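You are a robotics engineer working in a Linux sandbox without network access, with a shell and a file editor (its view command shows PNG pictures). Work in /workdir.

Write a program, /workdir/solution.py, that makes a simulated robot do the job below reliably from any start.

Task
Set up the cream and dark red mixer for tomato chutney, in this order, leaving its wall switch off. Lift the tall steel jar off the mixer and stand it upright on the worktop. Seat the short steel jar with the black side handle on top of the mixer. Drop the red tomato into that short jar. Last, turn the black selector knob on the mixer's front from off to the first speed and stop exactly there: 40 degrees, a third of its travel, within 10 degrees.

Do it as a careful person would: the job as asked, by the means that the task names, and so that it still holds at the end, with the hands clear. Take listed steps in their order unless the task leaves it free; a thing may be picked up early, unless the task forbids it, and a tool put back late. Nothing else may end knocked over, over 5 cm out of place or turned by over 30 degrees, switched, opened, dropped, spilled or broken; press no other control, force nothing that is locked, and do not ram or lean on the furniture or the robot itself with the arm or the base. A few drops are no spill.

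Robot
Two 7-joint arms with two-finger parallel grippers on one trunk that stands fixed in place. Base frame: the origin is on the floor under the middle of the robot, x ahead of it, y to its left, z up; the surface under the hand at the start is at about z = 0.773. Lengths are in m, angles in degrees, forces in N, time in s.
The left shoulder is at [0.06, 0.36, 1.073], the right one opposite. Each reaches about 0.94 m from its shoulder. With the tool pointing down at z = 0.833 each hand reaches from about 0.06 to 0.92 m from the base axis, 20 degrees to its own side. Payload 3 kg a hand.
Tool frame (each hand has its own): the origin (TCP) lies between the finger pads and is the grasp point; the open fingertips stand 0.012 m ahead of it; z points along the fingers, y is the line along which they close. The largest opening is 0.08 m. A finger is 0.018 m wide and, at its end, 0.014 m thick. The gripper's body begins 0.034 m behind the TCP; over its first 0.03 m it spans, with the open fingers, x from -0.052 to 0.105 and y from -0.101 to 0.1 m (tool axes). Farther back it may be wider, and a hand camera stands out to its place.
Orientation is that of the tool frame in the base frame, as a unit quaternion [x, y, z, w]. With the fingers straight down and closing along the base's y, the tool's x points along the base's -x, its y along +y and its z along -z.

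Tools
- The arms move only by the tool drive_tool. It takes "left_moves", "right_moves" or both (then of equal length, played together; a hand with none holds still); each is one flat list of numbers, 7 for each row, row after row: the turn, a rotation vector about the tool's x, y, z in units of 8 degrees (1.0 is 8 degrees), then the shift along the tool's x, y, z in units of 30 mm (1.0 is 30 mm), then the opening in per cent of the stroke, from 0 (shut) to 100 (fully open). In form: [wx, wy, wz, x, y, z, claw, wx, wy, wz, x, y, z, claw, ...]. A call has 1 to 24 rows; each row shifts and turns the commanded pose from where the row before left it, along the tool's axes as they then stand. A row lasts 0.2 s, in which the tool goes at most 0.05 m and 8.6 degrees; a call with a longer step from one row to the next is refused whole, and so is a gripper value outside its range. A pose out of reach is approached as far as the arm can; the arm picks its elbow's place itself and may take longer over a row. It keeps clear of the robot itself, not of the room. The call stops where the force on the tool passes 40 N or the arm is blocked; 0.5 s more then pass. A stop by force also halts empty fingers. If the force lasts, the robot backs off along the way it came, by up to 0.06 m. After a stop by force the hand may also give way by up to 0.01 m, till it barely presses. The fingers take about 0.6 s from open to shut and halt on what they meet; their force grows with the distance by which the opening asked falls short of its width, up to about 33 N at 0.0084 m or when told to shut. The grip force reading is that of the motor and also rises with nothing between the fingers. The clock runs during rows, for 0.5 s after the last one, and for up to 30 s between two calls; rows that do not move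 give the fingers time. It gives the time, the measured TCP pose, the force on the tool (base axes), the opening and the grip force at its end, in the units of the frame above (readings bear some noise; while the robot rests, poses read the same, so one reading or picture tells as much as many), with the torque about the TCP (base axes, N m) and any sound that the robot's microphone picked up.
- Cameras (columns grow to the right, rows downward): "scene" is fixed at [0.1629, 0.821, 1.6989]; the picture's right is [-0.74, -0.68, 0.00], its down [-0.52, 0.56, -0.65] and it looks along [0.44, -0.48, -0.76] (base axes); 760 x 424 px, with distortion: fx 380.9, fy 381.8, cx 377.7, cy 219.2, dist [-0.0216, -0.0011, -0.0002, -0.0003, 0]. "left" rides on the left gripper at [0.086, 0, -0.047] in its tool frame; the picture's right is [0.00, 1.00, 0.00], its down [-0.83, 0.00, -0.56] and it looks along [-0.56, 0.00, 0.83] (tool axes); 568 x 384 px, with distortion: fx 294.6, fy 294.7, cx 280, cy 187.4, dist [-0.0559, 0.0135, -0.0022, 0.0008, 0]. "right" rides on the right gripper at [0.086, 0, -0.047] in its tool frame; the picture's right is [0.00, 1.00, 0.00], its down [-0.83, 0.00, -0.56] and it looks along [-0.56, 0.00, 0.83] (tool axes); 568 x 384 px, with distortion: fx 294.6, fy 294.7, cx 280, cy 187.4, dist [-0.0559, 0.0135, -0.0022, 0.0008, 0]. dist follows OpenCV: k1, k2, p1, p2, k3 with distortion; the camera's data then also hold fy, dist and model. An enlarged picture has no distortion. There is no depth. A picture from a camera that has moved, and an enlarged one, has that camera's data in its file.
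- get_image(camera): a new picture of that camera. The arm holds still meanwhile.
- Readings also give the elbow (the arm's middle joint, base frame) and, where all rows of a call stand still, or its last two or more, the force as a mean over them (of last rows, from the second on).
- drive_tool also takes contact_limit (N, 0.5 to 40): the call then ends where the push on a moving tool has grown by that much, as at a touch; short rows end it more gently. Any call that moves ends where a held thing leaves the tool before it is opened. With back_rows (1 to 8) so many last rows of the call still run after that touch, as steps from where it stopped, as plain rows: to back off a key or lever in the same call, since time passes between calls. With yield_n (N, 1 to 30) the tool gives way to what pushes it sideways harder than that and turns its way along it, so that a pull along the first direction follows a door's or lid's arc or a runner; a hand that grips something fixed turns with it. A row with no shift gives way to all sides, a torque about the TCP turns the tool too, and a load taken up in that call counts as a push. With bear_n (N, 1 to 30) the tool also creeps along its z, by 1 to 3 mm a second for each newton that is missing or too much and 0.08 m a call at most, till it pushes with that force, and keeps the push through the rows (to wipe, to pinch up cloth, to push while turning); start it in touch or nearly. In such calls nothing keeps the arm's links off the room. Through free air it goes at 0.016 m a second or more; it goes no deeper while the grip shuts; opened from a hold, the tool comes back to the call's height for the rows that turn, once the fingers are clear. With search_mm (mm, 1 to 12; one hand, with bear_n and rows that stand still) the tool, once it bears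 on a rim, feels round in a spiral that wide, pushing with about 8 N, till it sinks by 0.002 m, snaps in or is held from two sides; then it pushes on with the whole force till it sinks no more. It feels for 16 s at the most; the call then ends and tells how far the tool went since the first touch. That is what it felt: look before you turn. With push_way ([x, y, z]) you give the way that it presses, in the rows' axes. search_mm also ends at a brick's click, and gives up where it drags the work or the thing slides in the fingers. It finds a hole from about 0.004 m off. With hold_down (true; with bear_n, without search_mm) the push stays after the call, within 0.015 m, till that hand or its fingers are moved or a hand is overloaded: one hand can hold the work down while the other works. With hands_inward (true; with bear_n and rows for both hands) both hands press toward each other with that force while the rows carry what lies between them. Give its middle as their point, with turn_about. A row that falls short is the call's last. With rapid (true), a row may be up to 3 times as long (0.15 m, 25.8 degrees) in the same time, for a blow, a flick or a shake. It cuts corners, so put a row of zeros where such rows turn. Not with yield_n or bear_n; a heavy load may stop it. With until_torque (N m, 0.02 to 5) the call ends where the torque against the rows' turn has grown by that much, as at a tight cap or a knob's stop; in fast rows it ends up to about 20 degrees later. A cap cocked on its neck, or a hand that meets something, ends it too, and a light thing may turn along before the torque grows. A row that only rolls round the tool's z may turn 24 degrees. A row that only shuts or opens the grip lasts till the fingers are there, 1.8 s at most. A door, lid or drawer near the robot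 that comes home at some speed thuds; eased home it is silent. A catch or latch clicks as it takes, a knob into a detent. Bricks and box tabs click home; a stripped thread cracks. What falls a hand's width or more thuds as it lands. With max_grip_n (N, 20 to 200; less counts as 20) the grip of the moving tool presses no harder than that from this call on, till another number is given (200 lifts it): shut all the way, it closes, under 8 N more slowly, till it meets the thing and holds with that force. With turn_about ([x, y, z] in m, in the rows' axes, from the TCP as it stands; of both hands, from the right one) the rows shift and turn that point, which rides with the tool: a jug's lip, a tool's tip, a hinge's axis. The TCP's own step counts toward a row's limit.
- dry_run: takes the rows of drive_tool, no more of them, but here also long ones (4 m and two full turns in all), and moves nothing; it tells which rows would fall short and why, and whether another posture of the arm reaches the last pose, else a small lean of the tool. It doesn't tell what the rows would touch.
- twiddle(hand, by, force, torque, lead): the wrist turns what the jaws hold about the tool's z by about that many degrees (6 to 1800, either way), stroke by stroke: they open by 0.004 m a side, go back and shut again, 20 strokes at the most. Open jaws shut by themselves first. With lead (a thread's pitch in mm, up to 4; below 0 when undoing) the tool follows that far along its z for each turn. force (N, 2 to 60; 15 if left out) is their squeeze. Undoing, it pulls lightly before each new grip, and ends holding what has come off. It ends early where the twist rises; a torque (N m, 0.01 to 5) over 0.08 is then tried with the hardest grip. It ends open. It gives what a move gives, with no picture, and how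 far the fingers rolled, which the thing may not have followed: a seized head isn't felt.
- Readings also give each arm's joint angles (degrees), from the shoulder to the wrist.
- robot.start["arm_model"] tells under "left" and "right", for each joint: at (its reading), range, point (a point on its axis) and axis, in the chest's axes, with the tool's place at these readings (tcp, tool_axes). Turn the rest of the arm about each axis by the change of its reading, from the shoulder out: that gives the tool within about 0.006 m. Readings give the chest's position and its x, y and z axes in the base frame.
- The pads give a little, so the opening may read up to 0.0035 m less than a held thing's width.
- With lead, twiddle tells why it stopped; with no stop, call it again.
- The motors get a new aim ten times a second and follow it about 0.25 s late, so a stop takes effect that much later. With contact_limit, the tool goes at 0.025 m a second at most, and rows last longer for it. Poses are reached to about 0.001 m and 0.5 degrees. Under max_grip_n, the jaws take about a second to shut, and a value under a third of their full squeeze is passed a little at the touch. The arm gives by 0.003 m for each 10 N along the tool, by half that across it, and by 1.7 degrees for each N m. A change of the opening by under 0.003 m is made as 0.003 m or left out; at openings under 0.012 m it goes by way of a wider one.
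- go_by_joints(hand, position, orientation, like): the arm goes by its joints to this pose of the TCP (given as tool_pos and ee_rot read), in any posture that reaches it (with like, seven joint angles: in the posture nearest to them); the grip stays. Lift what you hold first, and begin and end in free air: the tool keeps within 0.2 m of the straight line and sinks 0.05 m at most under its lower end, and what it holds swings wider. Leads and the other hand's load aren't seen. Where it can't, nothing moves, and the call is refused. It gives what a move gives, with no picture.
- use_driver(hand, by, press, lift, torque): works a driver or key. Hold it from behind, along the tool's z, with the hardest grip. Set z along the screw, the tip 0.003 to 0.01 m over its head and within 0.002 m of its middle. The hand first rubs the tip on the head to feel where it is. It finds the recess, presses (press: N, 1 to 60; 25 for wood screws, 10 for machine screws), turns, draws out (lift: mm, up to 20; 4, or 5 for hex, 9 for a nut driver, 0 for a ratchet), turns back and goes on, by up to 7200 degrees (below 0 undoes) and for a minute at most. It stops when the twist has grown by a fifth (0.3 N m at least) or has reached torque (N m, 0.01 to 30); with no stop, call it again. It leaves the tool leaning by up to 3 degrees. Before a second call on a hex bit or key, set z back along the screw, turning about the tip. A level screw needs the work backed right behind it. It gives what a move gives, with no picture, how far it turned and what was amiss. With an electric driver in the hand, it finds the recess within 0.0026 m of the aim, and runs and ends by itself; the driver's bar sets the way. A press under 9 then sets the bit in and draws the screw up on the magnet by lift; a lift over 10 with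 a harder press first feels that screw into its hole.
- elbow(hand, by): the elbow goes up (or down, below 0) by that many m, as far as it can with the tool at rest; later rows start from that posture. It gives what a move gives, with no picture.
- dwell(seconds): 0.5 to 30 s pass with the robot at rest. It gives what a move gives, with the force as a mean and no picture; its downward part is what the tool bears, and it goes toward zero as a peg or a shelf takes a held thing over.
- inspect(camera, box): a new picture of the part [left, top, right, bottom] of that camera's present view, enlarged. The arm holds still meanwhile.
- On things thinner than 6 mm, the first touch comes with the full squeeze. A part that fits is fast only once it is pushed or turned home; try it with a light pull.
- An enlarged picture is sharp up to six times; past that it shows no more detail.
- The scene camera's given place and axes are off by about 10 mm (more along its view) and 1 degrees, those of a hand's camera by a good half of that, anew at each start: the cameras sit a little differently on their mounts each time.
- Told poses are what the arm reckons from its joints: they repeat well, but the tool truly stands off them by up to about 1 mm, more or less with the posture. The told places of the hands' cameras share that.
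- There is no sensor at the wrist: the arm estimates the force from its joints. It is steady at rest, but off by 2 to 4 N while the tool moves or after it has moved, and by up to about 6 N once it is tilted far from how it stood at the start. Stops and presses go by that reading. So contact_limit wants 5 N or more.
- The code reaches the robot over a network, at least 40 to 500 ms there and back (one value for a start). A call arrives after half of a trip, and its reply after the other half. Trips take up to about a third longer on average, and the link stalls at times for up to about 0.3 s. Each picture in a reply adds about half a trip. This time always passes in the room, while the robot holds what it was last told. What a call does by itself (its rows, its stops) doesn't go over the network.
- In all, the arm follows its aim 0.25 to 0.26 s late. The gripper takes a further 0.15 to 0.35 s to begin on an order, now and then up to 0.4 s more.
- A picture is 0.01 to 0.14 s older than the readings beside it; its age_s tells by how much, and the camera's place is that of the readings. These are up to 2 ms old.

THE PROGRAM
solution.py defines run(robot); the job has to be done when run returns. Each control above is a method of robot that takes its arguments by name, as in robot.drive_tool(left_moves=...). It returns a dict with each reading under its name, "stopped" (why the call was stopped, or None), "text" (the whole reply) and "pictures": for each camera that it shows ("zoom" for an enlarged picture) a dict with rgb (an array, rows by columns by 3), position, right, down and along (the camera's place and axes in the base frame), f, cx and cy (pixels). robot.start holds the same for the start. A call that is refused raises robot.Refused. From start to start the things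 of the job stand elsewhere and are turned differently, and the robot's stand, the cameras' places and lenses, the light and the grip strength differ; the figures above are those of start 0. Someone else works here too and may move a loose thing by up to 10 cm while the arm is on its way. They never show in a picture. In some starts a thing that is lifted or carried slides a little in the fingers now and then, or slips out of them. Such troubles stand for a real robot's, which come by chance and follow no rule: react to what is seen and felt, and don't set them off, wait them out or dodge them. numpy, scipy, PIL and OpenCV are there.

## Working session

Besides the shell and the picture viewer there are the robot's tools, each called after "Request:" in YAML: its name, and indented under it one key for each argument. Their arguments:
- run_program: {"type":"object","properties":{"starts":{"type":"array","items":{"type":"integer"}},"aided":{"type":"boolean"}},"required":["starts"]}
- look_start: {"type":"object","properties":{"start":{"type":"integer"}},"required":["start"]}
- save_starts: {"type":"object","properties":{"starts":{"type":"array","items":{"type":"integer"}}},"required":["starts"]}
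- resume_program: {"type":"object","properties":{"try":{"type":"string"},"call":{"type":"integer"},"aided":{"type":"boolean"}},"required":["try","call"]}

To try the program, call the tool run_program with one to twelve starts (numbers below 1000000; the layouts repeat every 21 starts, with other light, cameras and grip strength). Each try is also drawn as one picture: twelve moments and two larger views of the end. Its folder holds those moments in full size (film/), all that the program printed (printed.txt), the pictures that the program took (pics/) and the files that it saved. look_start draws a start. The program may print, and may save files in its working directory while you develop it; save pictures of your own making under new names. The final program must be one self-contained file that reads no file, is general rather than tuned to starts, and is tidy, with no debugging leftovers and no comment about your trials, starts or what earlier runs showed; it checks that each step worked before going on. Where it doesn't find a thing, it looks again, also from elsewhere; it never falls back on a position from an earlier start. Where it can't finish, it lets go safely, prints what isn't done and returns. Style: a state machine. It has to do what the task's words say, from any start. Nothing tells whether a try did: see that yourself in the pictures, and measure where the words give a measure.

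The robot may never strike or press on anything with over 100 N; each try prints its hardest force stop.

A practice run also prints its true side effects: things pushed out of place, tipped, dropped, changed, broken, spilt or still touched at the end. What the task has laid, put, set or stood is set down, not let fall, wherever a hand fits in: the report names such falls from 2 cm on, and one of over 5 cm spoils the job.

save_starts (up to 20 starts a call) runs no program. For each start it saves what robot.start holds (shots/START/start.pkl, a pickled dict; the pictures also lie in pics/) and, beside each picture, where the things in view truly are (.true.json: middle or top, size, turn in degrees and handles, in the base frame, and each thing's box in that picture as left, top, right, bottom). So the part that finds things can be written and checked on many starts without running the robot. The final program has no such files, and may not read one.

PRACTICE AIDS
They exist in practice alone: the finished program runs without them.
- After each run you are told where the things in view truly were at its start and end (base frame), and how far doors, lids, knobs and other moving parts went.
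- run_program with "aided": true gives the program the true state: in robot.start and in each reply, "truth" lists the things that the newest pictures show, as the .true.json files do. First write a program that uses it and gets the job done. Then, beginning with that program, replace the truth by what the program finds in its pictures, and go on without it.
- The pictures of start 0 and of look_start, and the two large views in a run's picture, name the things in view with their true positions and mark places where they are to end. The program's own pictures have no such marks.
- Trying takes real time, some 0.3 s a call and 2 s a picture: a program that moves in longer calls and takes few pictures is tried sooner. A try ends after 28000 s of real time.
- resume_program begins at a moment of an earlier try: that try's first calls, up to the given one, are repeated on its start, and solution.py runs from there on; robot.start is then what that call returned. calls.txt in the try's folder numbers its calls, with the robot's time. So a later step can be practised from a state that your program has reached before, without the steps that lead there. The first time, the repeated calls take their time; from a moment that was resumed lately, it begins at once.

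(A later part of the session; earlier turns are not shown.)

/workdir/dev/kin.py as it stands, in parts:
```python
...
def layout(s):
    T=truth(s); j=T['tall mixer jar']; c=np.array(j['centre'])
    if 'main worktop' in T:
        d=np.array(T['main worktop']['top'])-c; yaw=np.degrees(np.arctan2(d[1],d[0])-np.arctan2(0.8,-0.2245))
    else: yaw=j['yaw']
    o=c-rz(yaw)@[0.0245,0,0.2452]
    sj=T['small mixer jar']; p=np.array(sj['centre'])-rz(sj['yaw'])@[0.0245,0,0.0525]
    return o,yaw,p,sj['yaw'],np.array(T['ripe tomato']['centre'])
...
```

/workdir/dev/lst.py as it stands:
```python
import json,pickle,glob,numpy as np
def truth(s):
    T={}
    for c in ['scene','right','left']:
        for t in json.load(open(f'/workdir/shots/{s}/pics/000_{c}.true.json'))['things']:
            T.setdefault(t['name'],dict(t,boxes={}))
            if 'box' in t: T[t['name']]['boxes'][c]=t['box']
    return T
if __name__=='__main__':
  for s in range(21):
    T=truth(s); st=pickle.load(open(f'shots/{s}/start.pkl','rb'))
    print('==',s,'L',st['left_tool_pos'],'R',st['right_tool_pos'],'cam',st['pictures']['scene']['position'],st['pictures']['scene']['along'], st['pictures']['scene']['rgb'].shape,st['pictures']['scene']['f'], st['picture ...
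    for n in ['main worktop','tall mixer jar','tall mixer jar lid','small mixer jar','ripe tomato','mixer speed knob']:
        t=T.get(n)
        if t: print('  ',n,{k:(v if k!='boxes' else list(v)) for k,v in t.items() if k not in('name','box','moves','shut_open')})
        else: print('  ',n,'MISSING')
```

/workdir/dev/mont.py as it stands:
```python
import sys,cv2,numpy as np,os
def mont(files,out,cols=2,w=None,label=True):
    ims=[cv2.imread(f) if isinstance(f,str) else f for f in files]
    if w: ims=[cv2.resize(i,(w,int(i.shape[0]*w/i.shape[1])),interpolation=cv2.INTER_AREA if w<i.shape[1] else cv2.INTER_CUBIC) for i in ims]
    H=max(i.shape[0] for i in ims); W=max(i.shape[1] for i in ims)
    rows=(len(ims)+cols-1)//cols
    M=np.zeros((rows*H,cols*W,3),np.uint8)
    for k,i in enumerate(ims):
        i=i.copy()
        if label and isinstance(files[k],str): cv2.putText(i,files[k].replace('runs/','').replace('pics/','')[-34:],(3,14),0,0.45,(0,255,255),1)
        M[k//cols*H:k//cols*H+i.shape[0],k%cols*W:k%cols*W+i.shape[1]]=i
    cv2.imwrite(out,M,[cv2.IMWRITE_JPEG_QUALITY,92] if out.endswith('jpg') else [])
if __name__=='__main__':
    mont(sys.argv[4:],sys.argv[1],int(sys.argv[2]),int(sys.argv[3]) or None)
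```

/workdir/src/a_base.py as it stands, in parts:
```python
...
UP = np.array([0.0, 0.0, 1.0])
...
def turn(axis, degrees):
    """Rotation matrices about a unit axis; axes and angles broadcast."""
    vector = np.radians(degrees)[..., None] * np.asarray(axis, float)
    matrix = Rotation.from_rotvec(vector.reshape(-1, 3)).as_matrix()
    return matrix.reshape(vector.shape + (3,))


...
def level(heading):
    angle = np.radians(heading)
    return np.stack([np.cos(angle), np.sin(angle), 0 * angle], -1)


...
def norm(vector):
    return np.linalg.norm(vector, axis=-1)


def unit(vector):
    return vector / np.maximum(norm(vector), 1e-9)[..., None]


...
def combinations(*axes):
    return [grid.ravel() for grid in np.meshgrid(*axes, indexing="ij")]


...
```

Request:
run_program:
  starts: [22,23,26,27,28,29,33,35,36,41]
  aided: true

```text
start 22: the program ran to its end; ended at 23 s after 21 calls; force stops 0; side effects: none; picture: runs/008_start22/film.png
truly, at the start (base frame, m): tall mixer jar middle [0.841, -0.077, 1.015], turned -3.0 degrees; main worktop top [0.663, 0.735, 0.77], turned -3.0 degrees; small mixer jar middle [0.481, 0.034, 0.822], turned 24.0 degrees; ripe tomato middle [0.407, -0.101, 0.788], turned 14.0 degrees; mixer speed knob middle [0.705, -0.069, 0.837], turned to 0.0 degrees (shut 0.0, open 120.0); tall mixer jar lid middle [0.817, -0.075, 1.121], turned -3.0 degrees; pressure cooker lid middle [0.541, -0.407, 1.065], turned 147.0 degrees; pressure cooker middle [0.551, -0.413, 0.967], turned 147.0 degrees; puri press lid middle [0.661, 0.407, 0.893], turned to 110.0 degrees (shut 0.0, open 110.0); kadhi ladle middle [0.965, 0.357, 1.244], turned -93.0 degrees
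truly, at the end (base frame, m): tall mixer jar middle [0.841, -0.077, 1.015], turned -3.0 degrees; main worktop top [0.663, 0.735, 0.77], turned -3.0 degrees; small mixer jar middle [0.481, 0.034, 0.822], turned 24.0 degrees; ripe tomato middle [0.407, -0.101, 0.788], turned 14.0 degrees; mixer speed knob middle [0.705, -0.069, 0.837], turned to 0.0 degrees (shut 0.0, open 120.0); tall mixer jar lid middle [0.817, -0.075, 1.121], turned -3.0 degrees
truly, parts that move: mixer speed knob turns from 0 (shut) to 120 (open) degrees: 0 at the start, 0 to 0 on the way, 0 at the end; puri press lid turns from 0 (shut) to 110 (open) degrees: 110 at the start, 110 to 110 on the way, 110 at the end

start 23: the program ran to its end; ended at 25 s after 21 calls; force stops 0; side effects: none; picture: runs/008_start23/film.png
truly, at the start (base frame, m): tall mixer jar middle [0.797, -0.192, 1.029], turned -4.0 degrees; main worktop top [0.635, 0.623, 0.784], turned -4.0 degrees; small mixer jar middle [0.416, 0.118, 0.837], turned -129.0 degrees; mixer jar seat top [0.772, -0.19, 0.944], turned -4.0 degrees; ripe tomato middle [0.482, -0.121, 0.802], turned -58.0 degrees; mixer speed knob middle [0.661, -0.181, 0.852], turned to 0.0 degrees (shut 0.0, open 120.0); tall mixer jar lid middle [0.772, -0.19, 1.136], turned -4.0 degrees; pressure cooker lid middle [0.489, -0.515, 1.08], turned 146.0 degrees; puri press lid middle [0.627, 0.296, 0.908], turned to 110.0 degrees (shut 0.0, open 110.0); pressure cooker middle [0.499, -0.522, 0.981], turned 146.0 degrees; brass pestle middle [0.686, 0.118, 0.872], turned -4.0 degrees; brass mortar middle [0.579, 0.156, 0.827], turned -4.0 degrees; kadhi ladle middle [0.929, 0.239, 1.259], turned -94.0 degrees; peeled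 chikoo middle [0.708, 0.252, 0.807], turned -7.0 degrees; mixer grinder middle [0.772, -0.19, 0.875], turned -94.0 degrees; small steel bowl middle [0.717, 0.257, 0.799], turned 83.0 degrees
truly, at the end (base frame, m): tall mixer jar middle [0.797, -0.192, 1.029], turned -4.0 degrees; main worktop top [0.635, 0.623, 0.784], turned -4.0 degrees; small mixer jar middle [0.416, 0.118, 0.837], turned -129.0 degrees; ripe tomato middle [0.482, -0.121, 0.802], turned -58.0 degrees; mixer speed knob middle [0.661, -0.181, 0.852], turned to 0.0 degrees (shut 0.0, open 120.0); tall mixer jar lid middle [0.772, -0.19, 1.136], turned -4.0 degrees
truly, parts that move: mixer speed knob turns from 0 (shut) to 120 (open) degrees: 0 at the start, 0 to 0 on the way, 0 at the end; puri press lid turns from 0 (shut) to 110 (open) degrees: 110 at the start, 110 to 110 on the way, 110 at the end

start 26: the program ran to its end; ended at 22 s after 21 calls; force stops 0; side effects: none; picture: runs/008_start26/film.png
truly, at the start (base frame, m): tall mixer jar middle [0.846, -0.383, 1.014], turned -5.0 degrees; main worktop top [0.686, 0.433, 0.769], turned -5.0 degrees; small mixer jar middle [0.55, -0.26, 0.822], turned 53.0 degrees; mixer jar seat top [0.822, -0.381, 0.929], turned -5.0 degrees; ripe tomato middle [0.368, -0.182, 0.787], turned 158.0 degrees; mixer speed knob middle [0.711, -0.372, 0.837], turned to 0.0 degrees (shut 0.0, open 120.0); puri press lid middle [0.677, 0.105, 0.893], turned to 110.0 degrees (shut 0.0, open 110.0); pressure cooker lid middle [0.539, -0.706, 1.064], turned 145.0 degrees; tall mixer jar lid middle [0.822, -0.381, 1.12], turned -5.0 degrees; pressure cooker middle [0.549, -0.713, 0.966], turned 145.0 degrees; brass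 mortar middle [0.629, -0.034, 0.812], turned -5.0 degrees; small mixer jar lid middle [0.463, 0.149, 0.79], turned -5.0 degrees
truly, at the end (base frame, m): tall mixer jar middle [0.846, -0.383, 1.014], turned -5.0 degrees; main worktop top [0.686, 0.433, 0.769], turned -5.0 degrees; small mixer jar middle [0.55, -0.26, 0.822], turned 53.0 degrees; ripe tomato middle [0.368, -0.182, 0.787], turned 158.0 degrees; mixer speed knob middle [0.711, -0.372, 0.837], turned to 0.0 degrees (shut 0.0, open 120.0); tall mixer jar lid middle [0.822, -0.381, 1.12], turned -5.0 degrees
truly, parts that move: mixer speed knob turns from 0 (shut) to 120 (open) degrees: 0 at the start, 0 to 0 on the way, 0 at the end; puri press lid turns from 0 (shut) to 110 (open) degrees: 110 at the start, 110 to 110 on the way, 110 at the end

start 27: the program ran to its end; ended at 18 s after 21 calls; force stops 0; side effects: none; picture: runs/008_start27/film.png
truly, at the start (base frame, m): tall mixer jar middle [0.86, -0.05, 1.026], turned 4.0 degrees; main worktop top [0.577, 0.732, 0.781], turned 4.0 degrees; small mixer jar middle [0.55, -0.13, 0.833], turned 154.0 degrees; mixer jar seat top [0.836, -0.052, 0.941], turned 4.0 degrees; ripe tomato middle [0.342, 0.166, 0.799], turned 113.0 degrees; mixer speed knob middle [0.725, -0.06, 0.849], turned to 0.0 degrees (shut 0.0, open 120.0); pressure cooker lid middle [0.606, -0.416, 1.076], turned 154.0 degrees; puri press lid middle [0.619, 0.406, 0.904], turned to 110.0 degrees (shut 0.0, open 110.0); kadhi ladle middle [0.926, 0.396, 1.255], turned -86.0 degrees; pressure cooker middle [0.616, -0.421, 0.978], turned 154.0 degrees; tall mixer jar lid middle [0.836, -0.052, 1.132], turned 4.0 degrees; brass pestle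 middle [0.704, 0.24, 0.868], turned 4.0 degrees; brass mortar middle [0.592, 0.261, 0.824], turned 4.0 degrees; flour sieve middle [0.916, 0.513, 1.311], turned -86.0 degrees; peeled chikoo middle [0.705, 0.376, 0.804], turned 1.0 degrees; coconut scraper crank middle [0.894, 0.333, 0.92], turned to -0.4 degrees (shut 0.0, open 360.0)
truly, at the end (base frame, m): tall mixer jar middle [0.86, -0.05, 1.026], turned 4.0 degrees; main worktop top [0.577, 0.732, 0.781], turned 4.0 degrees; small mixer jar middle [0.55, -0.13, 0.833], turned 154.0 degrees; ripe tomato middle [0.342, 0.166, 0.799], turned 113.0 degrees; mixer speed knob middle [0.725, -0.06, 0.849], turned to 0.0 degrees (shut 0.0, open 120.0); tall mixer jar lid middle [0.836, -0.052, 1.132], turned 4.0 degrees
truly, parts that move: mixer speed knob turns from 0 (shut) to 120 (open) degrees: 0 at the start, 0 to 0 on the way, 0 at the end; puri press lid turns from 0 (shut) to 110 (open) degrees: 110 at the start, 110 to 110 on the way, 110 at the end; coconut scraper crank turns from 0 (shut) to 360 (open) degrees: -0.4 at the start, -0.4 to -0.4 on the way, -0.4 at the end

start 28: the program ran to its end; ended at 24 s after 21 calls; force stops 0; side effects: none; picture: runs/008_start28/film.png
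truly, at the start (base frame, m): tall mixer jar middle [0.928, -0.368, 1.018], turned -5.0 degrees; main worktop top [0.772, 0.448, 0.773], turned -5.0 degrees; small mixer jar middle [0.52, -0.356, 0.825], turned -159.0 degrees; ripe tomato middle [0.478, -0.119, 0.791], turned -144.0 degrees; mixer speed knob middle [0.792, -0.357, 0.841], turned to 0.0 degrees (shut 0.0, open 120.0); pressure cooker lid middle [0.618, -0.69, 1.068], turned 145.0 degrees
truly, at the end (base frame, m): tall mixer jar middle [0.928, -0.368, 1.018], turned -5.0 degrees; main worktop top [0.772, 0.448, 0.773], turned -5.0 degrees; small mixer jar middle [0.52, -0.356, 0.825], turned -159.0 degrees; ripe tomato middle [0.478, -0.119, 0.791], turned -144.0 degrees; mixer speed knob middle [0.792, -0.357, 0.841], turned to 0.0 degrees (shut 0.0, open 120.0); tall mixer jar lid middle [0.903, -0.366, 1.124], turned -5.0 degrees
truly, parts that move: mixer speed knob turns from 0 (shut) to 120 (open) degrees: 0 at the start, 0 to 0 on the way, 0 at the end

start 29: the program ran to its end; ended at 24 s after 21 calls; force stops 0; side effects: none; picture: runs/008_start29/film.png
truly, at the start (base frame, m): tall mixer jar middle [0.816, -0.235, 1.016], turned -3.0 degrees; main worktop top [0.64, 0.577, 0.771], turned -3.0 degrees; small mixer jar middle [0.395, -0.007, 0.823], turned -157.0 degrees; mixer jar seat top [0.792, -0.234, 0.931], turned -3.0 degrees; ripe tomato middle [0.27, -0.257, 0.789], turned -155.0 degrees; mixer speed knob middle [0.68, -0.227, 0.839], turned to 0.0 degrees (shut 0.0, open 120.0); tall mixer jar lid middle [0.792, -0.234, 1.122], turned -3.0 degrees; puri press lid middle [0.638, 0.249, 0.895], turned to 110.0 degrees (shut 0.0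, open 110.0); pressure cooker lid middle [0.515, -0.564, 1.066], turned 147.0 degrees; pressure cooker middle [0.525, -0.571, 0.968], turned 147.0 degrees; brass mortar middle [0.592, 0.109, 0.814], turned -3.0 degrees; kadhi ladle middle [0.941, 0.198, 1.245], turned -93.0 degrees; brass pestle middle [0.7, 0.072, 0.858], turned -3.0 degrees; flour sieve middle [0.947, 0.315, 1.301], turned -93.0 degrees
truly, at the end (base frame, m): tall mixer jar middle [0.816, -0.235, 1.016], turned -3.0 degrees; main worktop top [0.64, 0.577, 0.771], turned -3.0 degrees; small mixer jar middle [0.395, -0.007, 0.823], turned -157.0 degrees; ripe tomato middle [0.27, -0.257, 0.789], turned -155.0 degrees; mixer speed knob middle [0.68, -0.227, 0.839], turned to 0.0 degrees (shut 0.0, open 120.0); tall mixer jar lid middle [0.792, -0.234, 1.122], turned -3.0 degrees
truly, parts that move: mixer speed knob turns from 0 (shut) to 120 (open) degrees: 0 at the start, 0 to 0 on the way, 0 at the end; puri press lid turns from 0 (shut) to 110 (open) degrees: 110 at the start, 110 to 110 on the way, 110 at the end

start 33: the program ran to its end; ended at 20 s after 21 calls; force stops 0; side effects: none; picture: runs/008_start33/film.png
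truly, at the start (base frame, m): tall mixer jar middle [0.919, -0.123, 1.022], turned 4.0 degrees; main worktop top [0.644, 0.661, 0.777], turned 4.0 degrees; small mixer jar middle [0.517, 0.0, 0.829], turned -146.0 degrees; mixer jar seat top [0.894, -0.125, 0.937], turned 4.0 degrees; ripe tomato middle [0.472, -0.138, 0.795], turned 94.0 degrees; mixer speed knob middle [0.783, -0.132, 0.845], turned to 0.0 degrees (shut 0.0, open 120.0); puri press lid middle [0.682, 0.335, 0.901], turned to 110.0 degrees (shut 0.0, open 110.0); tall mixer jar lid middle [0.894, -0.125, 1.128], turned 4.0 degrees; brass mortar middle [0.654, 0.191, 0.82], turned 4.0 degrees; pressure cooker lid middle [0.66, -0.487, 1.072], turned 154.0 degrees; small mixer jar lid middle [0.464, 0.349, 0.798], turned 4.0 degrees; brass pestle middle [0.766, 0.168, 0.864], turned 4.0 degrees
truly, at the end (base frame, m): tall mixer jar middle [0.919, -0.123, 1.022], turned 4.0 degrees; main worktop top [0.644, 0.661, 0.777], turned 4.0 degrees; small mixer jar middle [0.517, 0.0, 0.829], turned -146.0 degrees; ripe tomato middle [0.472, -0.138, 0.795], turned 94.0 degrees; mixer speed knob middle [0.783, -0.132, 0.845], turned to 0.0 degrees (shut 0.0, open 120.0); tall mixer jar lid middle [0.894, -0.125, 1.128], turned 4.0 degrees
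truly, parts that move: mixer speed knob turns from 0 (shut) to 120 (open) degrees: 0 at the start, 0 to 0 on the way, 0 at the end; puri press lid turns from 0 (shut) to 110 (open) degrees: 110 at the start, 110 to 110 on the way, 110 at the end

start 35: the program ran to its end; ended at 20 s after 21 calls; force stops 0; side effects: none; picture: runs/008_start35/film.png
truly, at the start (base frame, m): tall mixer jar middle [0.831, -0.166, 1.015], turned -4.0 degrees; main worktop top [0.668, 0.649, 0.769], turned -4.0 degrees; small mixer jar middle [0.552, -0.055, 0.822], turned 85.0 degrees; ripe tomato middle [0.391, 0.169, 0.787], turned 42.0 degrees; mixer speed knob middle [0.695, -0.156, 0.837], turned to 0.0 degrees (shut 0.0, open 120.0); puri press lid middle [0.661, 0.321, 0.893], turned to 110.0 degrees (shut 0.0, open 110.0); kadhi ladle middle [0.963, 0.265, 1.244], turned -94.0 degrees; pressure cooker lid middle [0.524, -0.49, 1.065], turned 146.0 degrees; tall mixer jar lid middle [0.806, -0.165, 1.121], turned -4.0 degrees; flour sieve middle [0.971, 0.382, 1.299], turned -94.0 degrees; brass pestle middle [0.72, 0.143, 0.857], turned -4.0 degrees; pressure cooker middle [0.534, -0.497, 0.967], turned 146.0 degrees; brass mortar middle [0.612, 0.181, 0.812], turned -4.0 degrees; coconut scraper crank middle [0.921, 0.207, 0.909], turned to -0.4 degrees (shut 0.0, open 360.0); peeled chikoo middle [0.741, 0.278, 0.793], turned -7.0 degrees; bhaji masher middle [0.978, 0.499, 1.252], turned -94.0 degrees
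truly, at the end (base frame, m): tall mixer jar middle [0.831, -0.166, 1.015], turned -4.0 degrees; main worktop top [0.668, 0.649, 0.769], turned -4.0 degrees; small mixer jar middle [0.552, -0.055, 0.822], turned 85.0 degrees; ripe tomato middle [0.391, 0.169, 0.787], turned 42.0 degrees; mixer speed knob middle [0.695, -0.156, 0.837], turned to 0.0 degrees (shut 0.0, open 120.0); tall mixer jar lid middle [0.806, -0.165, 1.121], turned -4.0 degrees
truly, parts that move: mixer speed knob turns from 0 (shut) to 120 (open) degrees: 0 at the start, 0 to 0 on the way, 0 at the end; puri press lid turns from 0 (shut) to 110 (open) degrees: 110 at the start, 110 to 110 on the way, 110 at the end; coconut scraper crank turns from 0 (shut) to 360 (open) degrees: -0.4 at the start, -0.4 to -0.4 on the way, -0.4 at the end

start 36: the program ran to its end; ended at 21 s after 21 calls; force stops 0; side effects: none; picture: runs/008_start36/film.png
truly, at the start (base frame, m): tall mixer jar middle [0.898, 0.043, 1.029], turned 2.0 degrees; main worktop top [0.648, 0.835, 0.784], turned 2.0 degrees; small mixer jar middle [0.608, 0.147, 0.837], turned 96.0 degrees; ripe tomato middle [0.507, 0.367, 0.802], turned -99.0 degrees; mixer speed knob middle [0.762, 0.038, 0.852], turned to 0.0 degrees (shut 0.0, open 120.0); tall mixer jar lid middle [0.874, 0.042, 1.136], turned 2.0 degrees; pressure cooker lid middle [0.628, -0.313, 1.08], turned 152.0 degrees; puri press lid middle [0.676, 0.508, 0.908], turned to 110.0 degrees (shut 0.0, open 110.0); brass mortar middle [0.643, 0.365, 0.827], turned 2.0 degrees; pressure cooker middle [0.639, -0.318, 0.981], turned 152.0 degrees; small mixer jar lid middle [0.458, 0.529, 0.805], turned 2.0 degrees
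truly, at the end (base frame, m): tall mixer jar middle [0.898, 0.043, 1.029], turned 2.0 degrees; main worktop top [0.648, 0.835, 0.784], turned 2.0 degrees; small mixer jar middle [0.608, 0.147, 0.837], turned 96.0 degrees; ripe tomato middle [0.507, 0.367, 0.802], turned -99.0 degrees; mixer speed knob middle [0.762, 0.038, 0.852], turned to 0.0 degrees (shut 0.0, open 120.0); tall mixer jar lid middle [0.874, 0.042, 1.136], turned 2.0 degrees
truly, parts that move: mixer speed knob turns from 0 (shut) to 120 (open) degrees: 0 at the start, 0 to 0 on the way, 0 at the end; puri press lid turns from 0 (shut) to 110 (open) degrees: 110 at the start, 110 to 110 on the way, 110 at the end

start 41: the program ran to its end; ended at 18 s after 21 calls; force stops 0; side effects: none; picture: runs/008_start41/film.png
truly, at the start (base frame, m): tall mixer jar middle [0.86, -0.006, 1.028], turned 5.0 degrees; main worktop top [0.568, 0.772, 0.783], turned 5.0 degrees; small mixer jar middle [0.506, -0.073, 0.836], turned -150.0 degrees; mixer jar seat top [0.836, -0.008, 0.943], turned 5.0 degrees; ripe tomato middle [0.59, 0.174, 0.801], turned -38.0 degrees; mixer speed knob middle [0.725, -0.018, 0.851], turned to 0.0 degrees (shut 0.0, open 120.0); tall mixer jar lid middle [0.836, -0.008, 1.135], turned 5.0 degrees; puri press lid middle [0.613, 0.447, 0.907], turned to 110.0 degrees (shut 0.0, open 110.0); pressure cooker lid middle [0.61, -0.376, 1.079], turned 155.0 degrees; pressure cooker middle [0.621, -0.381, 0.98], turned 155.0 degrees; brass mortar middle [0.589, 0.302, 0.826], turned 5.0 degrees; mixer grinder middle [0.836, -0.008, 0.874], turned -85.0 degrees; brass pestle middle [0.701, 0.281, 0.871], turned 5.0 degrees; kadhi ladle middle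 [0.921, 0.44, 1.258], turned -85.0 degrees; small mixer jar lid middle [0.395, 0.456, 0.804], turned 5.0 degrees; peeled chikoo middle [0.7, 0.418, 0.807], turned 2.0 degrees
truly, at the end (base frame, m): tall mixer jar middle [0.86, -0.006, 1.028], turned 5.0 degrees; main worktop top [0.568, 0.772, 0.783], turned 5.0 degrees; small mixer jar middle [0.506, -0.073, 0.836], turned -150.0 degrees; ripe tomato middle [0.59, 0.174, 0.801], turned -38.0 degrees; mixer speed knob middle [0.725, -0.018, 0.851], turned to 0.0 degrees (shut 0.0, open 120.0); tall mixer jar lid middle [0.836, -0.008, 1.135], turned 5.0 degrees; hood fan knob middle [0.566, -0.554, 1.638], turned to 0.0 degrees (shut 0.0, open 120.0); pressure cooker lid middle [0.61, -0.376, 1.079], turned 155.0 degrees
truly, parts that move: mixer speed knob turns from 0 (shut) to 120 (open) degrees: 0 at the start, 0 to 0 on the way, 0 at the end; puri press lid turns from 0 (shut) to 110 (open) degrees: 110 at the start, 110 to 110 on the way, 110 at the end; hood fan knob turns from 0 (shut) to 120 (open) degrees: 0 at the start, 0 to 0 on the way, 0 at the end
```

```bash
cd /workdir && cat > src/b_view.py <<'E'

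# ---------------------------------------------------------------- pictures

class View:
    """A picture and its camera. `mount` (turn, shift) corrects how the camera sits."""

    def __init__(self, picture, mount):
        self.rgb = np.asarray(picture["rgb"], np.float32)
        self.told_at = np.array(picture["position"], float)
        self.told_axes = np.array([picture[name] for name in ("right", "down", "along")], float)
        self.focal = np.array([picture["f"], picture.get("fy", picture["f"])], float)
        self.middle = np.array([picture["cx"], picture["cy"]], float)
        self.lens = np.array(picture.get("dist", np.zeros(5)), float)
        self.size = np.array(self.rgb.shape[1::-1])
        self.mount = mount
        self.grey = self.rgb.mean(2)
        spread = np.ptp(self.rgb, axis=2) / (self.rgb.max(2) + 1.0)
        neutral = (spread < 0.35) & (self.grey > 25) & (self.grey < 240)
        cast = self.rgb[neutral].mean(0) if neutral.any() else np.ones(3)
        self.rgb = self.rgb * (cast.mean() / cast).astype(np.float32)
        self.red = self.rgb[..., 0] - self.rgb[..., 1]

    def camera(self, mount=None):
        mount = self.mount if mount is None else mount
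        axes = Rotation.from_rotvec(mount[:3]).as_matrix() @ self.told_axes
        return self.told_at + mount[3:] @ self.told_axes, axes

    @property
    def at(self):
        return self.camera()[0]

    def project(self, points, mount=None):
        at, axes = self.camera(mount)
        local = (points - at) @ axes.T
        depth = np.maximum(local[..., 2], 1e-3)
        x, y = np.clip(local[..., 0] / depth, -1.6, 1.6), np.clip(local[..., 1] / depth, -1.6, 1.6)
        k1, k2, p1, p2, k3 = self.lens
        r = x * x + y * y
        radial = 1 + r * (k1 + r * (k2 + r * k3))
        bent = [x * radial + 2 * p1 * x * y + p2 * (r + 2 * x * x),
                y * radial + p1 * (r + 2 * y * y) + 2 * p2 * x * y]
        return self.middle + self.focal * np.stack(bent, -1)

    def rays(self, pixels):
        flat = (np.reshape(pixels, (-1, 1, 2)) - self.middle) / self.focal
        flat = cv2.undistortPoints(flat, np.eye(3), self.lens)[:, 0]
        return unit(np.c_[flat, np.ones(len(flat))] @ self.camera()[1])

    def on_level(self, pixels, height):
        rays = self.rays(pixels)
        return self.at + rays * (height - self.at[2]) / np.minimum(rays[:, 2:], -1e-3)

    def scale(self, point):
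        """Pixels to the metre at a point."""
        at, axes = self.camera()
        return self.focal[0] / max((point - at) @ axes[2], 0.02)

    def inside(self, pixels, border=2):
        return ((pixels >= border) & (pixels <= self.size - 1 - border)).all(-1)


def sample(image, pixels):
    return ndimage.map_coordinates(image, [pixels[..., 1], pixels[..., 0]], order=1, mode="nearest")


def blur(image, sigma):
    return cv2.GaussianBlur(image, (0, 0), sigma)


def circle(radius, height, count=72):
    """Points of a level circle about the z axis, with their tangents."""
    around = np.arange(count) * 360.0 / count
    return radius * level(around) + height * UP, level(around + 90.0)


def cross_sections(view, points, tangents, reach):
    """Pixel rows that cross a curve from its left to its right, as the camera sees it."""
    pixels = view.project(points)
    along = unit(view.project(points + 1e-4 * tangents) - pixels)
    across = np.stack([-along[:, 1], along[:, 0]], -1)
    half = max(reach * view.scale(points.mean(0)), 3.0)
    offsets = np.linspace(-half, half, 2 * int(2 * half) + 1)
    return pixels[:, None] + offsets[:, None] * across[:, None], across


def peaks(view, sections, response, least):
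    """The sub-pixel peak of each cross section, and whether it is a clear one."""
    rows = np.arange(len(response))
    best = response[:, 1:-1].argmax(1) + 1
    before, top, after = (response[rows, best + k] for k in (-1, 0, 1))
    part = np.clip(0.5 * (after - before) / np.maximum(2 * top - before - after, 1e-6), -1, 1)
    pixels = sections[rows, best] + part[:, None] * (sections[:, 1] - sections[:, 0])
    return pixels, (top > least) & (top >= before) & (top >= after) & view.inside(pixels, 4)


def red_to_cream(view, points, tangents, reach):
    """Where the picture changes from red, on a curve's left, to cream on its right."""
    sections, across = cross_sections(view, points, tangents, reach)
    rise, fall = (ndimage.gaussian_filter1d(sample(image, sections), 2.0, order=1, mode="nearest")
                  for image in (view.rgb[..., 1], -view.red))
    pixels, clear = peaks(view, sections, np.sqrt(np.maximum(rise, 0) * np.maximum(fall, 0)), 2.0)
    return pixels, across, clear

E
cat > dev/data.py <<'E'
import sys,glob,json,os,pickle; sys.path.insert(0,'/workdir/dev')
from kin import layout
from mont import mont
for _f in sorted(glob.glob('/workdir/src/[a-z]_*.py')): exec(compile(open(_f).read(),_f,'exec'))
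np.set_printoptions(precision=4,suppress=True,linewidth=200)
def pic(f):
    d=json.load(open(f[:-4]+'.json')); d['rgb']=cv2.imread(f)[...,::-1].copy(); return d
def pics(run): return sorted(glob.glob(run+'/pics/*.png'))
def startof(run): return int(run.rstrip('/').split('start')[-1])
SURVEYS=sorted(glob.glob('/workdir/runs/00[78]_*'))
def draw(view,sets,k=2):
    im=cv2.resize(np.clip(view.rgb,0,255).astype(np.uint8)[...,::-1],None,fx=k,fy=k,interpolation=cv2.INTER_CUBIC)
    for px,c in sets:
        for p in np.reshape(px,(-1,2)): cv2.circle(im,tuple(int(x) for x in np.round(((p+.5)*k-.5)*16)),20,c,-1,cv2.LINE_AA,4)
    return im
E
cat > dev/fitmodel.py <<'E'
from data import *
def model(m):
    r1,z1,a,n,z2,r3,x3,x4,r4=m
    C=[]
    p,t=circle(r1,z1,72); C.append((p,t,unit(p*[1,1,0]),0.15))
    ang=np.radians(np.arange(72)*5+2.5)
    se=lambda an:(a/(abs(np.cos(an))**n+abs(np.sin(an))**n)**(1/n))[:,None]*level(np.degrees(an))+z2*UP
    t=-unit(se(ang+1e-3)-se(ang)); C.append((se(ang),t,np.cross(UP,t),0.15))
    an=np.radians(np.arange(36)*10); rad=np.stack([0*an,np.sin(an),np.cos(an)],1); t=np.cross([-1,0,0],rad)
    C.append((rad*r3+[x3,0,0.068],t,rad,0.15)); C.append((rad*r4+[x4,0,0.068],t,-rad,0.0))
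    return [np.concatenate([c[i] for c in C]) for i in range(3)]+[np.concatenate([np.full(len(c[0]),c[3]) for c in C]),np.concatenate([np.full(len(c[0]),i) for i,c in enumerate(C)])]
m=np.array([0.066,0.16,0.1,2.6,0.02,0.03,-0.093,-0.101,0.03])
D=[]
for run in SURVEYS:
    o,yaw,*_=layout(startof(run)%21); mt=np.zeros(6); F=pics(run)[4:10]
    D.append((o,yaw,mt,[View(pic(f),mt) for f in F[1::2]]))
for reach in (0.012,0.008,0.005,0.003,0.002):
    P,T,N,th,idn=model(m); O=[]
    for k,(o,yaw,mt,V) in enumerate(D):
        R=turn(UP,yaw)
        for v in V:
            W=P@R.T+o; vis=((N@R.T)*unit(v.at-W)).sum(1)>th
            px,ac,ok=red_to_cream(v,W,T@R.T,reach); ok&=vis; O.append((k,v,ok,px[ok],ac[ok]))
    def res(x):
        P=model(x[:9])[0]; out=[]
        for k,v,ok,px,ac in O:
            y=x[9+10*k:19+10*k]; o,yaw=D[k][:2]
            out.append(((v.project(P[ok]@turn(UP,yaw+y[9]).T+o+y[6:9],y[:6])-px)*ac).sum(1)/v.scale(o+0.12*UP)/0.0005)
        out.append((x[9:].reshape(-1,10)/[.01,.01,.01,.005,.005,.005,.0001,.0001,.0001,.05]).ravel()*.3)
        return np.concatenate(out)
    x0=np.concatenate([m]+[np.r_[d[2],0,0,0,0] for d in D])
    def rob(x):
        r=res(x); n=len(r)-10*len(D); r[:n]=np.sign(r[:n])*np.sqrt(np.log1p((r[:n]/s)**2))*s; r[n:]*=3.3; return r
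    s=reach/0.002
    x=least_squares(rob,x0,x_scale='jac',max_nfev=8).x; m=x[:9]
    for k,d in enumerate(D): d[2][:]=x[9+10*k:15+10*k]
    print(reach,m,np.median(abs(res(x))))
print(x[9:].reshape(-1,10)*[57,57,57,1e3,1e3,1e3,1e3,1e3,1e3,1])
P=model(m)[0]
mont([draw(v,[(v.project(P@turn(UP,D[k][1]).T+D[k][0]),(255,0,0)),(px,(0,255,0))],1) for k,v,ok,px,ac in O[12:18]],'/workdir/view/a.jpg',3)
E
cd dev && time python3 fitmodel.py
```

```text
0.012 [ 0.0667  0.1591  0.1007  2.6865  0.0356  0.0276 -0.0927 -0.0967  0.0288] 1.2153332937881887
0.008 [ 0.0674  0.1593  0.1009  2.7442  0.0338  0.0288 -0.0928 -0.0975  0.03  ] 0.8249352003015611
0.005 [ 0.0678  0.1594  0.1013  2.7504  0.0328  0.0301 -0.0935 -0.0989  0.0298] 0.5209674808002905
0.003 [ 0.0678  0.1596  0.1011  2.7657  0.0325  0.0305 -0.0935 -0.099   0.0297] 0.4687903215372582
0.002 [ 0.0678  0.1596  0.1009  2.7731  0.0323  0.0304 -0.0934 -0.099   0.0297] 0.466419555268217
[[  0.0816   0.1062  -0.1332   1.9516   2.1102  -8.5109   0.0086  -0.2111   0.0269   0.0018]
 [  0.178   -0.0569  -0.148   -5.8047   2.1659   3.688    0.0813   0.1927   0.082    0.0004]
 [  2.359    1.5039   0.4779  16.8337 -20.6447 -17.7399   0.0903  -0.0904   0.0423  -0.0111]
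 [  2.4237  -1.2418   0.179   -5.6633 -21.9343 -21.8921   0.0796   0.0012   0.0243   0.0111]
 [  0.3553  -0.3875  -0.4997   0.7253  -0.9959   0.1656  -0.1089  -0.2185  -0.0901   0.0133]
 [ -0.1359  -0.7232  -0.0551   0.07     5.3631  -4.4343  -0.1175   0.0199  -0.0999   0.0067]
 [  0.5793  -0.3691   0.384    4.8234  -4.257  -14.584    0.29     0.2242   0.1924   0.0023]
 [  0.1093  -0.2683   0.2916  -0.4167  -4.9587   3.4993  -0.0215   0.4241   0.0579  -0.0095]
 [  0.3644   0.1085  -0.4914   4.249   -3.9888  11.0946  -0.0393   0.2041  -0.0498  -0.0159]
 [ -0.2241   0.1536  -0.3424   2.3182   1.7924   7.0971  -0.1717  -0.4565  -0.1204   0.0106]
 [  0.2284  -0.7429  -0.004    6.9598   6.2696 -13.8672   0.0827   0.0199   0.0813  -0.0067]
 [  0.8753  -0.2746   0.3737  -1.9309   3.5568  -6.5678   0.0188   0.4458   0.0319  -0.0167]
 [  0.1617  -0.0656  -0.2717   5.2799   5.7314  -1.8878   0.0064   0.2494  -0.0126  -0.001 ]
 [  0.2665  -0.4284   0.007    3.5157  -5.0227 -11.1092   0.1052  -0.1197   0.101    0.0128]]
real	0m18.079s
user	0m22.478s
sys	0m0.195s
```

View /workdir/view/a.jpg

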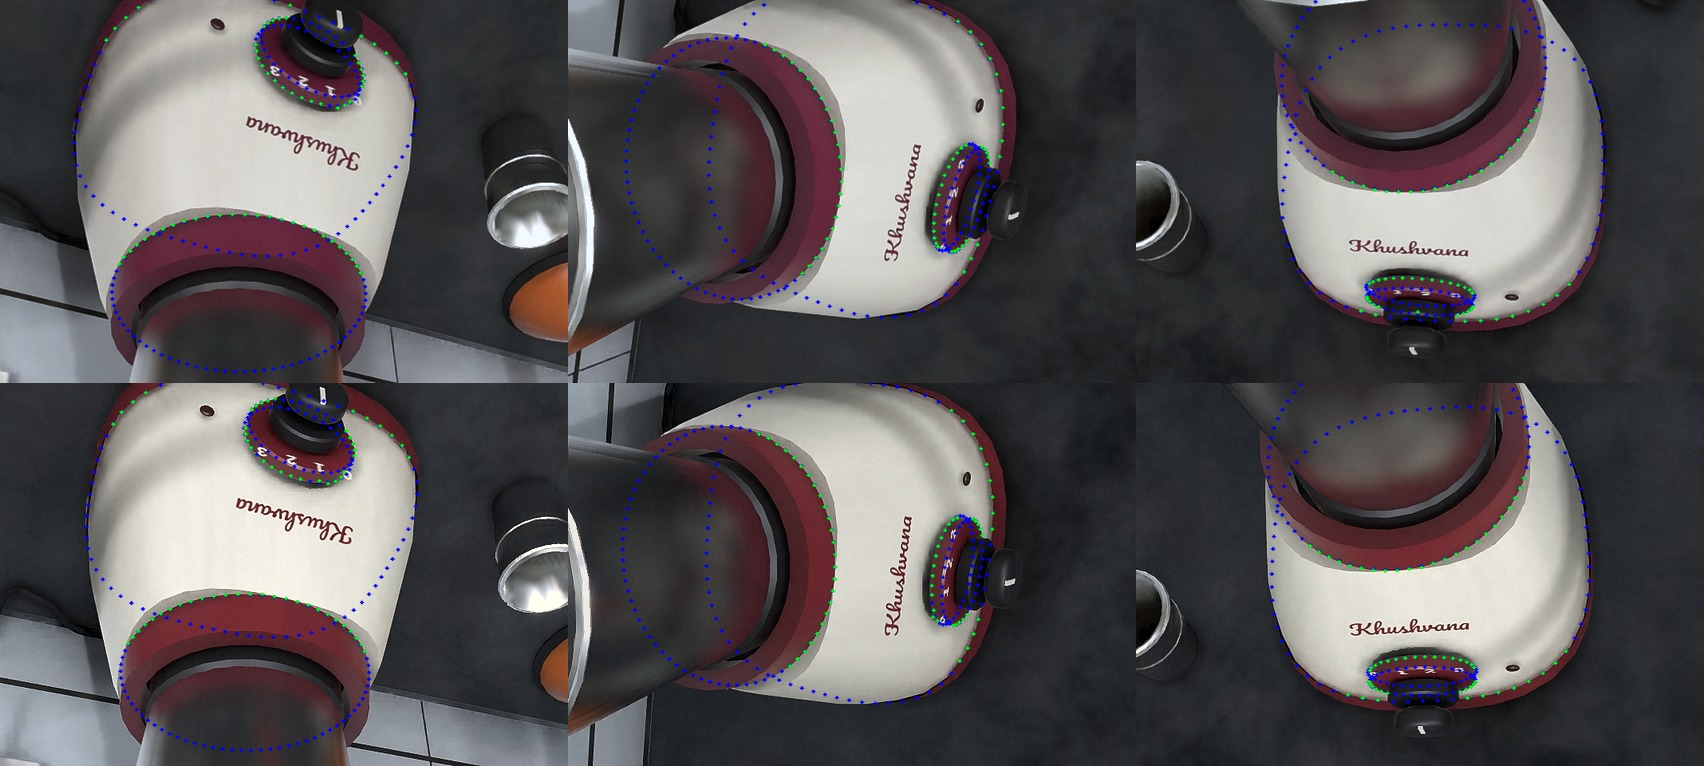

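```bash
cd /workdir && sed -i 's/^m=np.array.*/m=np.array([0.0678,0.1596,0.1009,2.77,0.0323,0.0304,-0.0934,-0.099,0.0297])/' dev/fitmodel.py && (cd dev; python3 fitmodel.py | sed -n '5,9p') && cat > src/c_mixer.py <<'E'

# ---------------------------------------------------------------- the mixer

SEAT_HEIGHT = 0.160
SEAT_RADIUS = 0.056
COLLAR_RADIUS = 0.0678
COLLAR_TOP = 0.182
KNOB_HEIGHT = 0.068


class Frame:
    """The foot of an upright thing and the heading of its x axis."""

    def __init__(self, origin, heading):
        self.origin, self.heading = np.array(origin, float), float(heading)
        self.axes = turn(UP, self.heading)

    def place(self, local):
        return self.origin + np.asarray(local, float) @ self.axes.T

    def local(self, points):
        return (points - self.origin) @ self.axes


def mixer_borders(bare_seat):
    """Red-to-cream borders of the mixer (x runs front to back): points, tangents, facing."""
    collar, collar_way = circle(COLLAR_RADIUS, SEAT_HEIGHT)
    square, _ = circle(1.0, 0.0)
    band = 0.1009 * square / (np.abs(square) ** 2.8).sum(1, keepdims=True) ** (1 / 2.8)
    band_way = unit(np.roll(band, 1, 0) - np.roll(band, -1, 0))
    spoke = circle(1.0, 0.0, 36)[0][:, ::-1]
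    dial_way = np.cross([-1, 0, 0], spoke)
    curves = [(collar, collar_way, np.cross(collar_way, UP)),
              (band + 0.032 * UP, band_way, np.cross(UP, band_way)),
              (0.0304 * spoke + [-0.0934, 0, KNOB_HEIGHT], dial_way, spoke),
              (0.0297 * spoke + [-0.0990, 0, KNOB_HEIGHT], dial_way, -spoke)]
    if bare_seat:
        seat, seat_way = circle(SEAT_RADIUS, SEAT_HEIGHT)
        curves.append((seat, -seat_way, np.cross(UP, seat_way) + 0.1 * UP))
    return [np.concatenate(part) for part in zip(*curves)]


def facing_borders(view, mixer, bare_seat=False):
    points, tangents, facing = mixer_borders(bare_seat)
    seen = (facing * unit(mixer.local(view.at) - points)).sum(1) > 0.12
    return points[seen], tangents[seen]


def match_mixer(view, guess, span, step, turns, bare_seat=False):
    """The mixer pose on a grid round `guess` that suits the picture best, and its score."""
    dx, dy = combinations(*(np.arange(-half, half + 1e-6, step) for half in span))
    shifts = np.stack([dx, dy, 0 * dx], 1)[:, None]
    gap = max(1.5, 0.7 * step * view.scale(guess.origin))
    red, green = blur(view.red, 0.4 * gap), blur(view.rgb[..., 1], 0.4 * gap)
    best = guess, 0.0
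    for extra in turns:
        mixer = Frame(guess.origin, guess.heading + extra)
        points, tangents = facing_borders(view, mixer, bare_seat)
        pixels = view.project(mixer.place(points) + shifts)
        along = unit(view.project(mixer.place(points + 1e-4 * tangents) + shifts) - pixels)
        across = gap * np.stack([-along[..., 1], along[..., 0]], -1)
        fall = (sample(red, pixels - across) - sample(red, pixels + across)) / 25.0
        rise = (sample(green, pixels + across) - sample(green, pixels - across)) / 60.0
        score = (np.clip(np.minimum(fall, rise), 0, 1) * view.inside(pixels)).mean(1)
        if score.max() > best[1]:
            best = Frame(mixer.origin + shifts[score.argmax(), 0], mixer.heading), score.max()
    return best


class Sighting:
    """Border points of the mixer that were found in one picture."""

    def __init__(self, view, mixer, reach, bare_seat):
        points, tangents = facing_borders(view, mixer, bare_seat)
        pixels, across, clear = red_to_cream(view, mixer.place(points), tangents @ mixer.axes.T, reach)
        self.view, self.points = view, points[clear]
        self.pixels, self.across = pixels[clear], across[clear]
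        self.noise = max(0.0005 * view.scale(mixer.origin + 0.1 * UP), 0.5)

    def misfit(self, mixer, mount=None):
        offset = self.view.project(mixer.place(self.points), mount) - self.pixels
        return (offset * self.across).sum(1) / self.noise


def tame(misfit, width=1.0):
    """Misfits squashed so that least squares pays little heed to outliers."""
    return np.sign(misfit) * width * np.sqrt(np.log1p((misfit / width) ** 2))


def fit_mixer(sightings, guess, mount=None, width=1.0):
    """The mixer pose that suits the sightings; given a `mount`, that is calibrated as well."""
    def misfits(x):
        mixer = Frame(guess.origin + 0.01 * x[:3], guess.heading + 5.0 * x[3])
        trial = None if mount is None else 0.007 * x[4:]
        return np.concatenate([tame(s.misfit(mixer, trial), width) for s in sightings]
                              + [0.3 * x[:4], 2.0 * x[4:]])

    x = least_squares(misfits, np.zeros(4) if mount is None else np.r_[np.zeros(4), mount / 0.007]).x
    if mount is not None:
        mount[:] = 0.007 * x[4:]
    return Frame(guess.origin + 0.01 * x[:3], guess.heading + 5.0 * x[3])


def sight_mixer(view, guess, bare_seat=False):
    """The mixer's pose and borders in one picture, near `guess`; None if they are not there."""
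    mixer, _ = match_mixer(view, guess, (0.12, 0.12), 0.008, [0], bare_seat)
    mixer, _ = match_mixer(view, mixer, (0.012, 0.012), 0.003, np.arange(-20, 21, 4), bare_seat)
    for reach in (0.006, 0.004, 0.003):
        sighting = Sighting(view, mixer, reach, bare_seat)
        mixer = fit_mixer([sighting], mixer, width=3.0)
    return (mixer, sighting) if (np.abs(sighting.misfit(mixer)) < 3.0).sum() >= 30 else None


def find_mixer(views, worktop):
    """A first pose of the mixer from any pictures that may show it."""
    middle = Frame([0.8, 0.0, worktop], 0.0)
    matches = [(*match_mixer(view, middle, (0.3, 0.75), 0.012, [0]), view) for view in views]
    for mixer, score, view in sorted(matches, key=lambda match: -match[1]):
        seen = sight_mixer(view, mixer) if score > 0.15 else None
        if seen:
            return seen[0]
    return None

E
cat > dev/t_mixer.py <<'E'
from data import *
import time
for s in range(21):
    st=pickle.load(open(f'/workdir/shots/{s}/start.pkl','rb')); o,yaw,*_=layout(s); out=[]
    for c in ('left','right','scene'):
        v=View(st['pictures'][c],np.zeros(6)); m,sc=match_mixer(v,Frame([.8,0,.775],0),(.3,.75),.012,[0]); r=sight_mixer(v,m)
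        out.append('%.2f %3.0f '%(sc,1000*norm(m.origin-o))+('%3.0f %3.0f %3d'%(1000*norm(r[0].origin-o),r[0].heading-yaw,(abs(r[1].misfit(r[0]))<3).sum()) if r else '   none    '))
    print(s,' | '.join(out))
for run in SURVEYS:
    o,yaw,*_=layout(startof(run)%21); F=pics(run); out=[]
    for sel in (F[5:10:2],F[5:10:2]+F[10:]):
        mt=np.zeros(6); g=Frame(o+[0.02,-0.015,0.012],0); S=[]
        for f in sel:
            r=sight_mixer(View(pic(f),mt),g)
            if r: S.append(r[1]); m=r[0]
        m=fit_mixer(S,m,mt,8); m=fit_mixer(S,m,mt)
        S=[Sighting(s.view,m,0.002,False) for s in S]; m=fit_mixer(S,m,mt)
        out.append((len(S),((m.origin-o)*1000).round(1),round(float(m.heading-yaw),2)))
    print(run[-8:],out,(mt*[57,57,57,1e3,1e3,1e3]).round(1))
E
cd dev; time python3 t_mixer.py
```

```text
0.002 [ 0.0678  0.1596  0.1009  2.7723  0.0323  0.0304 -0.0934 -0.099   0.0297] 0.46652608233562565
[[  0.079    0.1127  -0.1337   2.002    2.1304  -8.4886   0.0097  -0.2095   0.0276   0.0019]
 [  0.179   -0.0557  -0.1472  -5.7941   2.1591   3.6976   0.0815   0.1929   0.082    0.0003]
 [  2.3966   1.5306   0.4808  17.0349 -20.9173 -17.8199   0.0879  -0.0901   0.0406  -0.0112]
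 [  2.4176  -1.2521   0.1753  -5.7399 -21.8966 -21.8344   0.0783   0.0008   0.0235   0.0112]
0 0.52   6   9   1  78 | 0.57   6  10  -0  69 | 0.54  29  22   5  86
1 0.64  12   9   1  78 | 0.74   7   6  -0  71 | 0.61  18  13   2  81
2 0.77  19   9  -0  79 | 0.49  10   5  -1  67 | 0.48  45  45   1  76
3 0.65   4   4   2  70 | 0.77  14  13  -1  74 | 0.45  16    none    
4 0.62  14  13   2  78 | 0.64   3  11   1  73 | 0.58  55  54   2  76
5 0.57   7   3   2  70 | 0.58   7  14  -1  72 | 0.53  48  30   6  70
6 0.72  15   9   1  77 | 0.66   6  12  -0  72 | 0.58  16  23   4  70
7 0.56  24  17   0  73 | 0.66  14   8  -1  75 | 0.42  25  19   3  71
8 0.76  14  14   1  81 | 0.62   6  11   0  72 | 0.57  25  24   4  81
9 0.62  19   9   0  83 | 0.77  15  21   0  74 | 0.56  28  22   1  79
10 0.40  13   8   1  74 | 0.58  17   8   0  68 | 0.47  35  34   1  73
11 0.64  14   4   1  81 | 0.63  14   6  -0  77 | 0.54  40  33  -4  69
12 0.65  14  19   2  79 | 0.69  14  11   1  72 | 0.51  11  31   3  75
13 0.33  18  12   2  54 | 0.70  18  12  -0  75 | 0.36  15   6  -2  60
14 0.57  17   7   1  63 | 0.42   9   3  -0  64 | 0.52  12  13   1  72
15 0.76   9  18   1  81 | 0.80   9   7   0  75 | 0.68  80  36   2  87
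16 0.72  13  13   1  76 | 0.74  14  15   1  78 | 0.51  21  11   2  78
17 0.62  18  11   1  82 | 0.69  12  16   0  75 | 0.50  15  32   2  75
18 0.75  17   5   0  79 | 0.59   8   9  -0  65 | 0.64  21  16  -1  79
19 0.76   9   8   1  80 | 0.61  19  12  -0  70 | 0.43  34  49   5  72
20 0.56  27  14   2  70 | 0.69  13  17  -1  72 | 0.57  83  46   2  78
7_start0 [(2, array([ 3.6,  2.8, -8.7]), 0.01), (7, array([ 4.1, -1.7, -9.4]), -0.27)] [ 0.2  0.1 -0.2  3.3 -1.2  0.1]
_start10 [(2, array([-2.1,  1.4,  3.2]), 0.29), (7, array([ 4.1, -0.3, -4.5]), 0.3)] [ 0.2  0.6  0.1 -1.8  1.3  6.4]
7_start3 [(2, array([ 1.8, -1.7, -3. ]), -0.01), (7, array([ 0.3, -1.1, -1.9]), 0.18)] [ 0.  -0.2  0.3  2.7 -6.9 -0.8]
7_start9 [(2, array([ 1.4, -0.8, -3.4]), -0.04), (7, array([ 2. , -1.1, -4.2]), 0.03)] [-0.1  0.2  0.4  4.6 -7.3 -0.3]
_start22 [(3, array([-0.2, -0.5, -1.7]), 0.19), (8, array([ 0.6, -0.2, -2.5]), 0.0)] [ 0.6 -0.2 -0.4  2.7 -2.8  0.4]
_start23 [(3, array([-0.3,  0.1, -1.2]), -0.0), (8, array([ 1.9,  0.4, -3.9]), 0.07)] [ 0.2 -0.4  0.1  2.4  1.8 -3. ]
_start26 [(3, array([0.5, 0.4, 1.1]), 0.06), (8, array([ 5.1,  0.3, -5.5]), 0.15)] [ 0.5 -0.6  0.2  2.6 -5.2 -5.3]
_start27 [(3, array([-1.1,  1. ,  1.1]), 0.02), (8, array([ 1.3,  1.8, -1.9]), -0.18)] [ 0.1 -0.2 -0.2  0.6 -5.   6.8]
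_start28 [(3, array([-2.5,  1.1,  2.2]), 0.31), (8, array([ 0.4,  0.9, -1.4]), -0.19)] [ 0.5 -0.3 -0.9  1.7 -5.5 11.3]
_start29 [(3, array([-2. , -1.6,  0.5]), -0.18), (8, array([-0.1, -1.5, -1.6]), -0.21)] [ 0.1 -0.1 -0.1  0.7 -1.1  6.1]
_start33 [(3, array([ 0.1, -0. , -0.1]), -0.16), (8, array([ 2.3,  0.5, -3.1]), -0.02)] [ 0.4 -0.8 -0.1  6.6  4.  -9.9]
_start35 [(3, array([ 1. ,  1.4, -1.2]), -0.12), (8, array([ 2.3,  1.7, -3.1]), -0.12)] [ 0.9 -0.1 -0.1 -0.2  3.1 -2.4]
_start36 [(3, array([-0.6,  0.8,  0.3]), 0.34), (8, array([ 1.8,  0.1, -2.9]), 0.18)] [ 0.3 -0.1 -0.2  5.3  4.3  0.4]
_start41 [(3, array([ 1.5, -0.6, -1.4]), 0.1), (8, array([ 2.3, -0.8, -2.8]), 0.12)] [ 0.3 -0.5  0.1  3.4 -5.6 -7.2]
real	0m31.226s
user	0m30.481s
sys	0m0.861s
```

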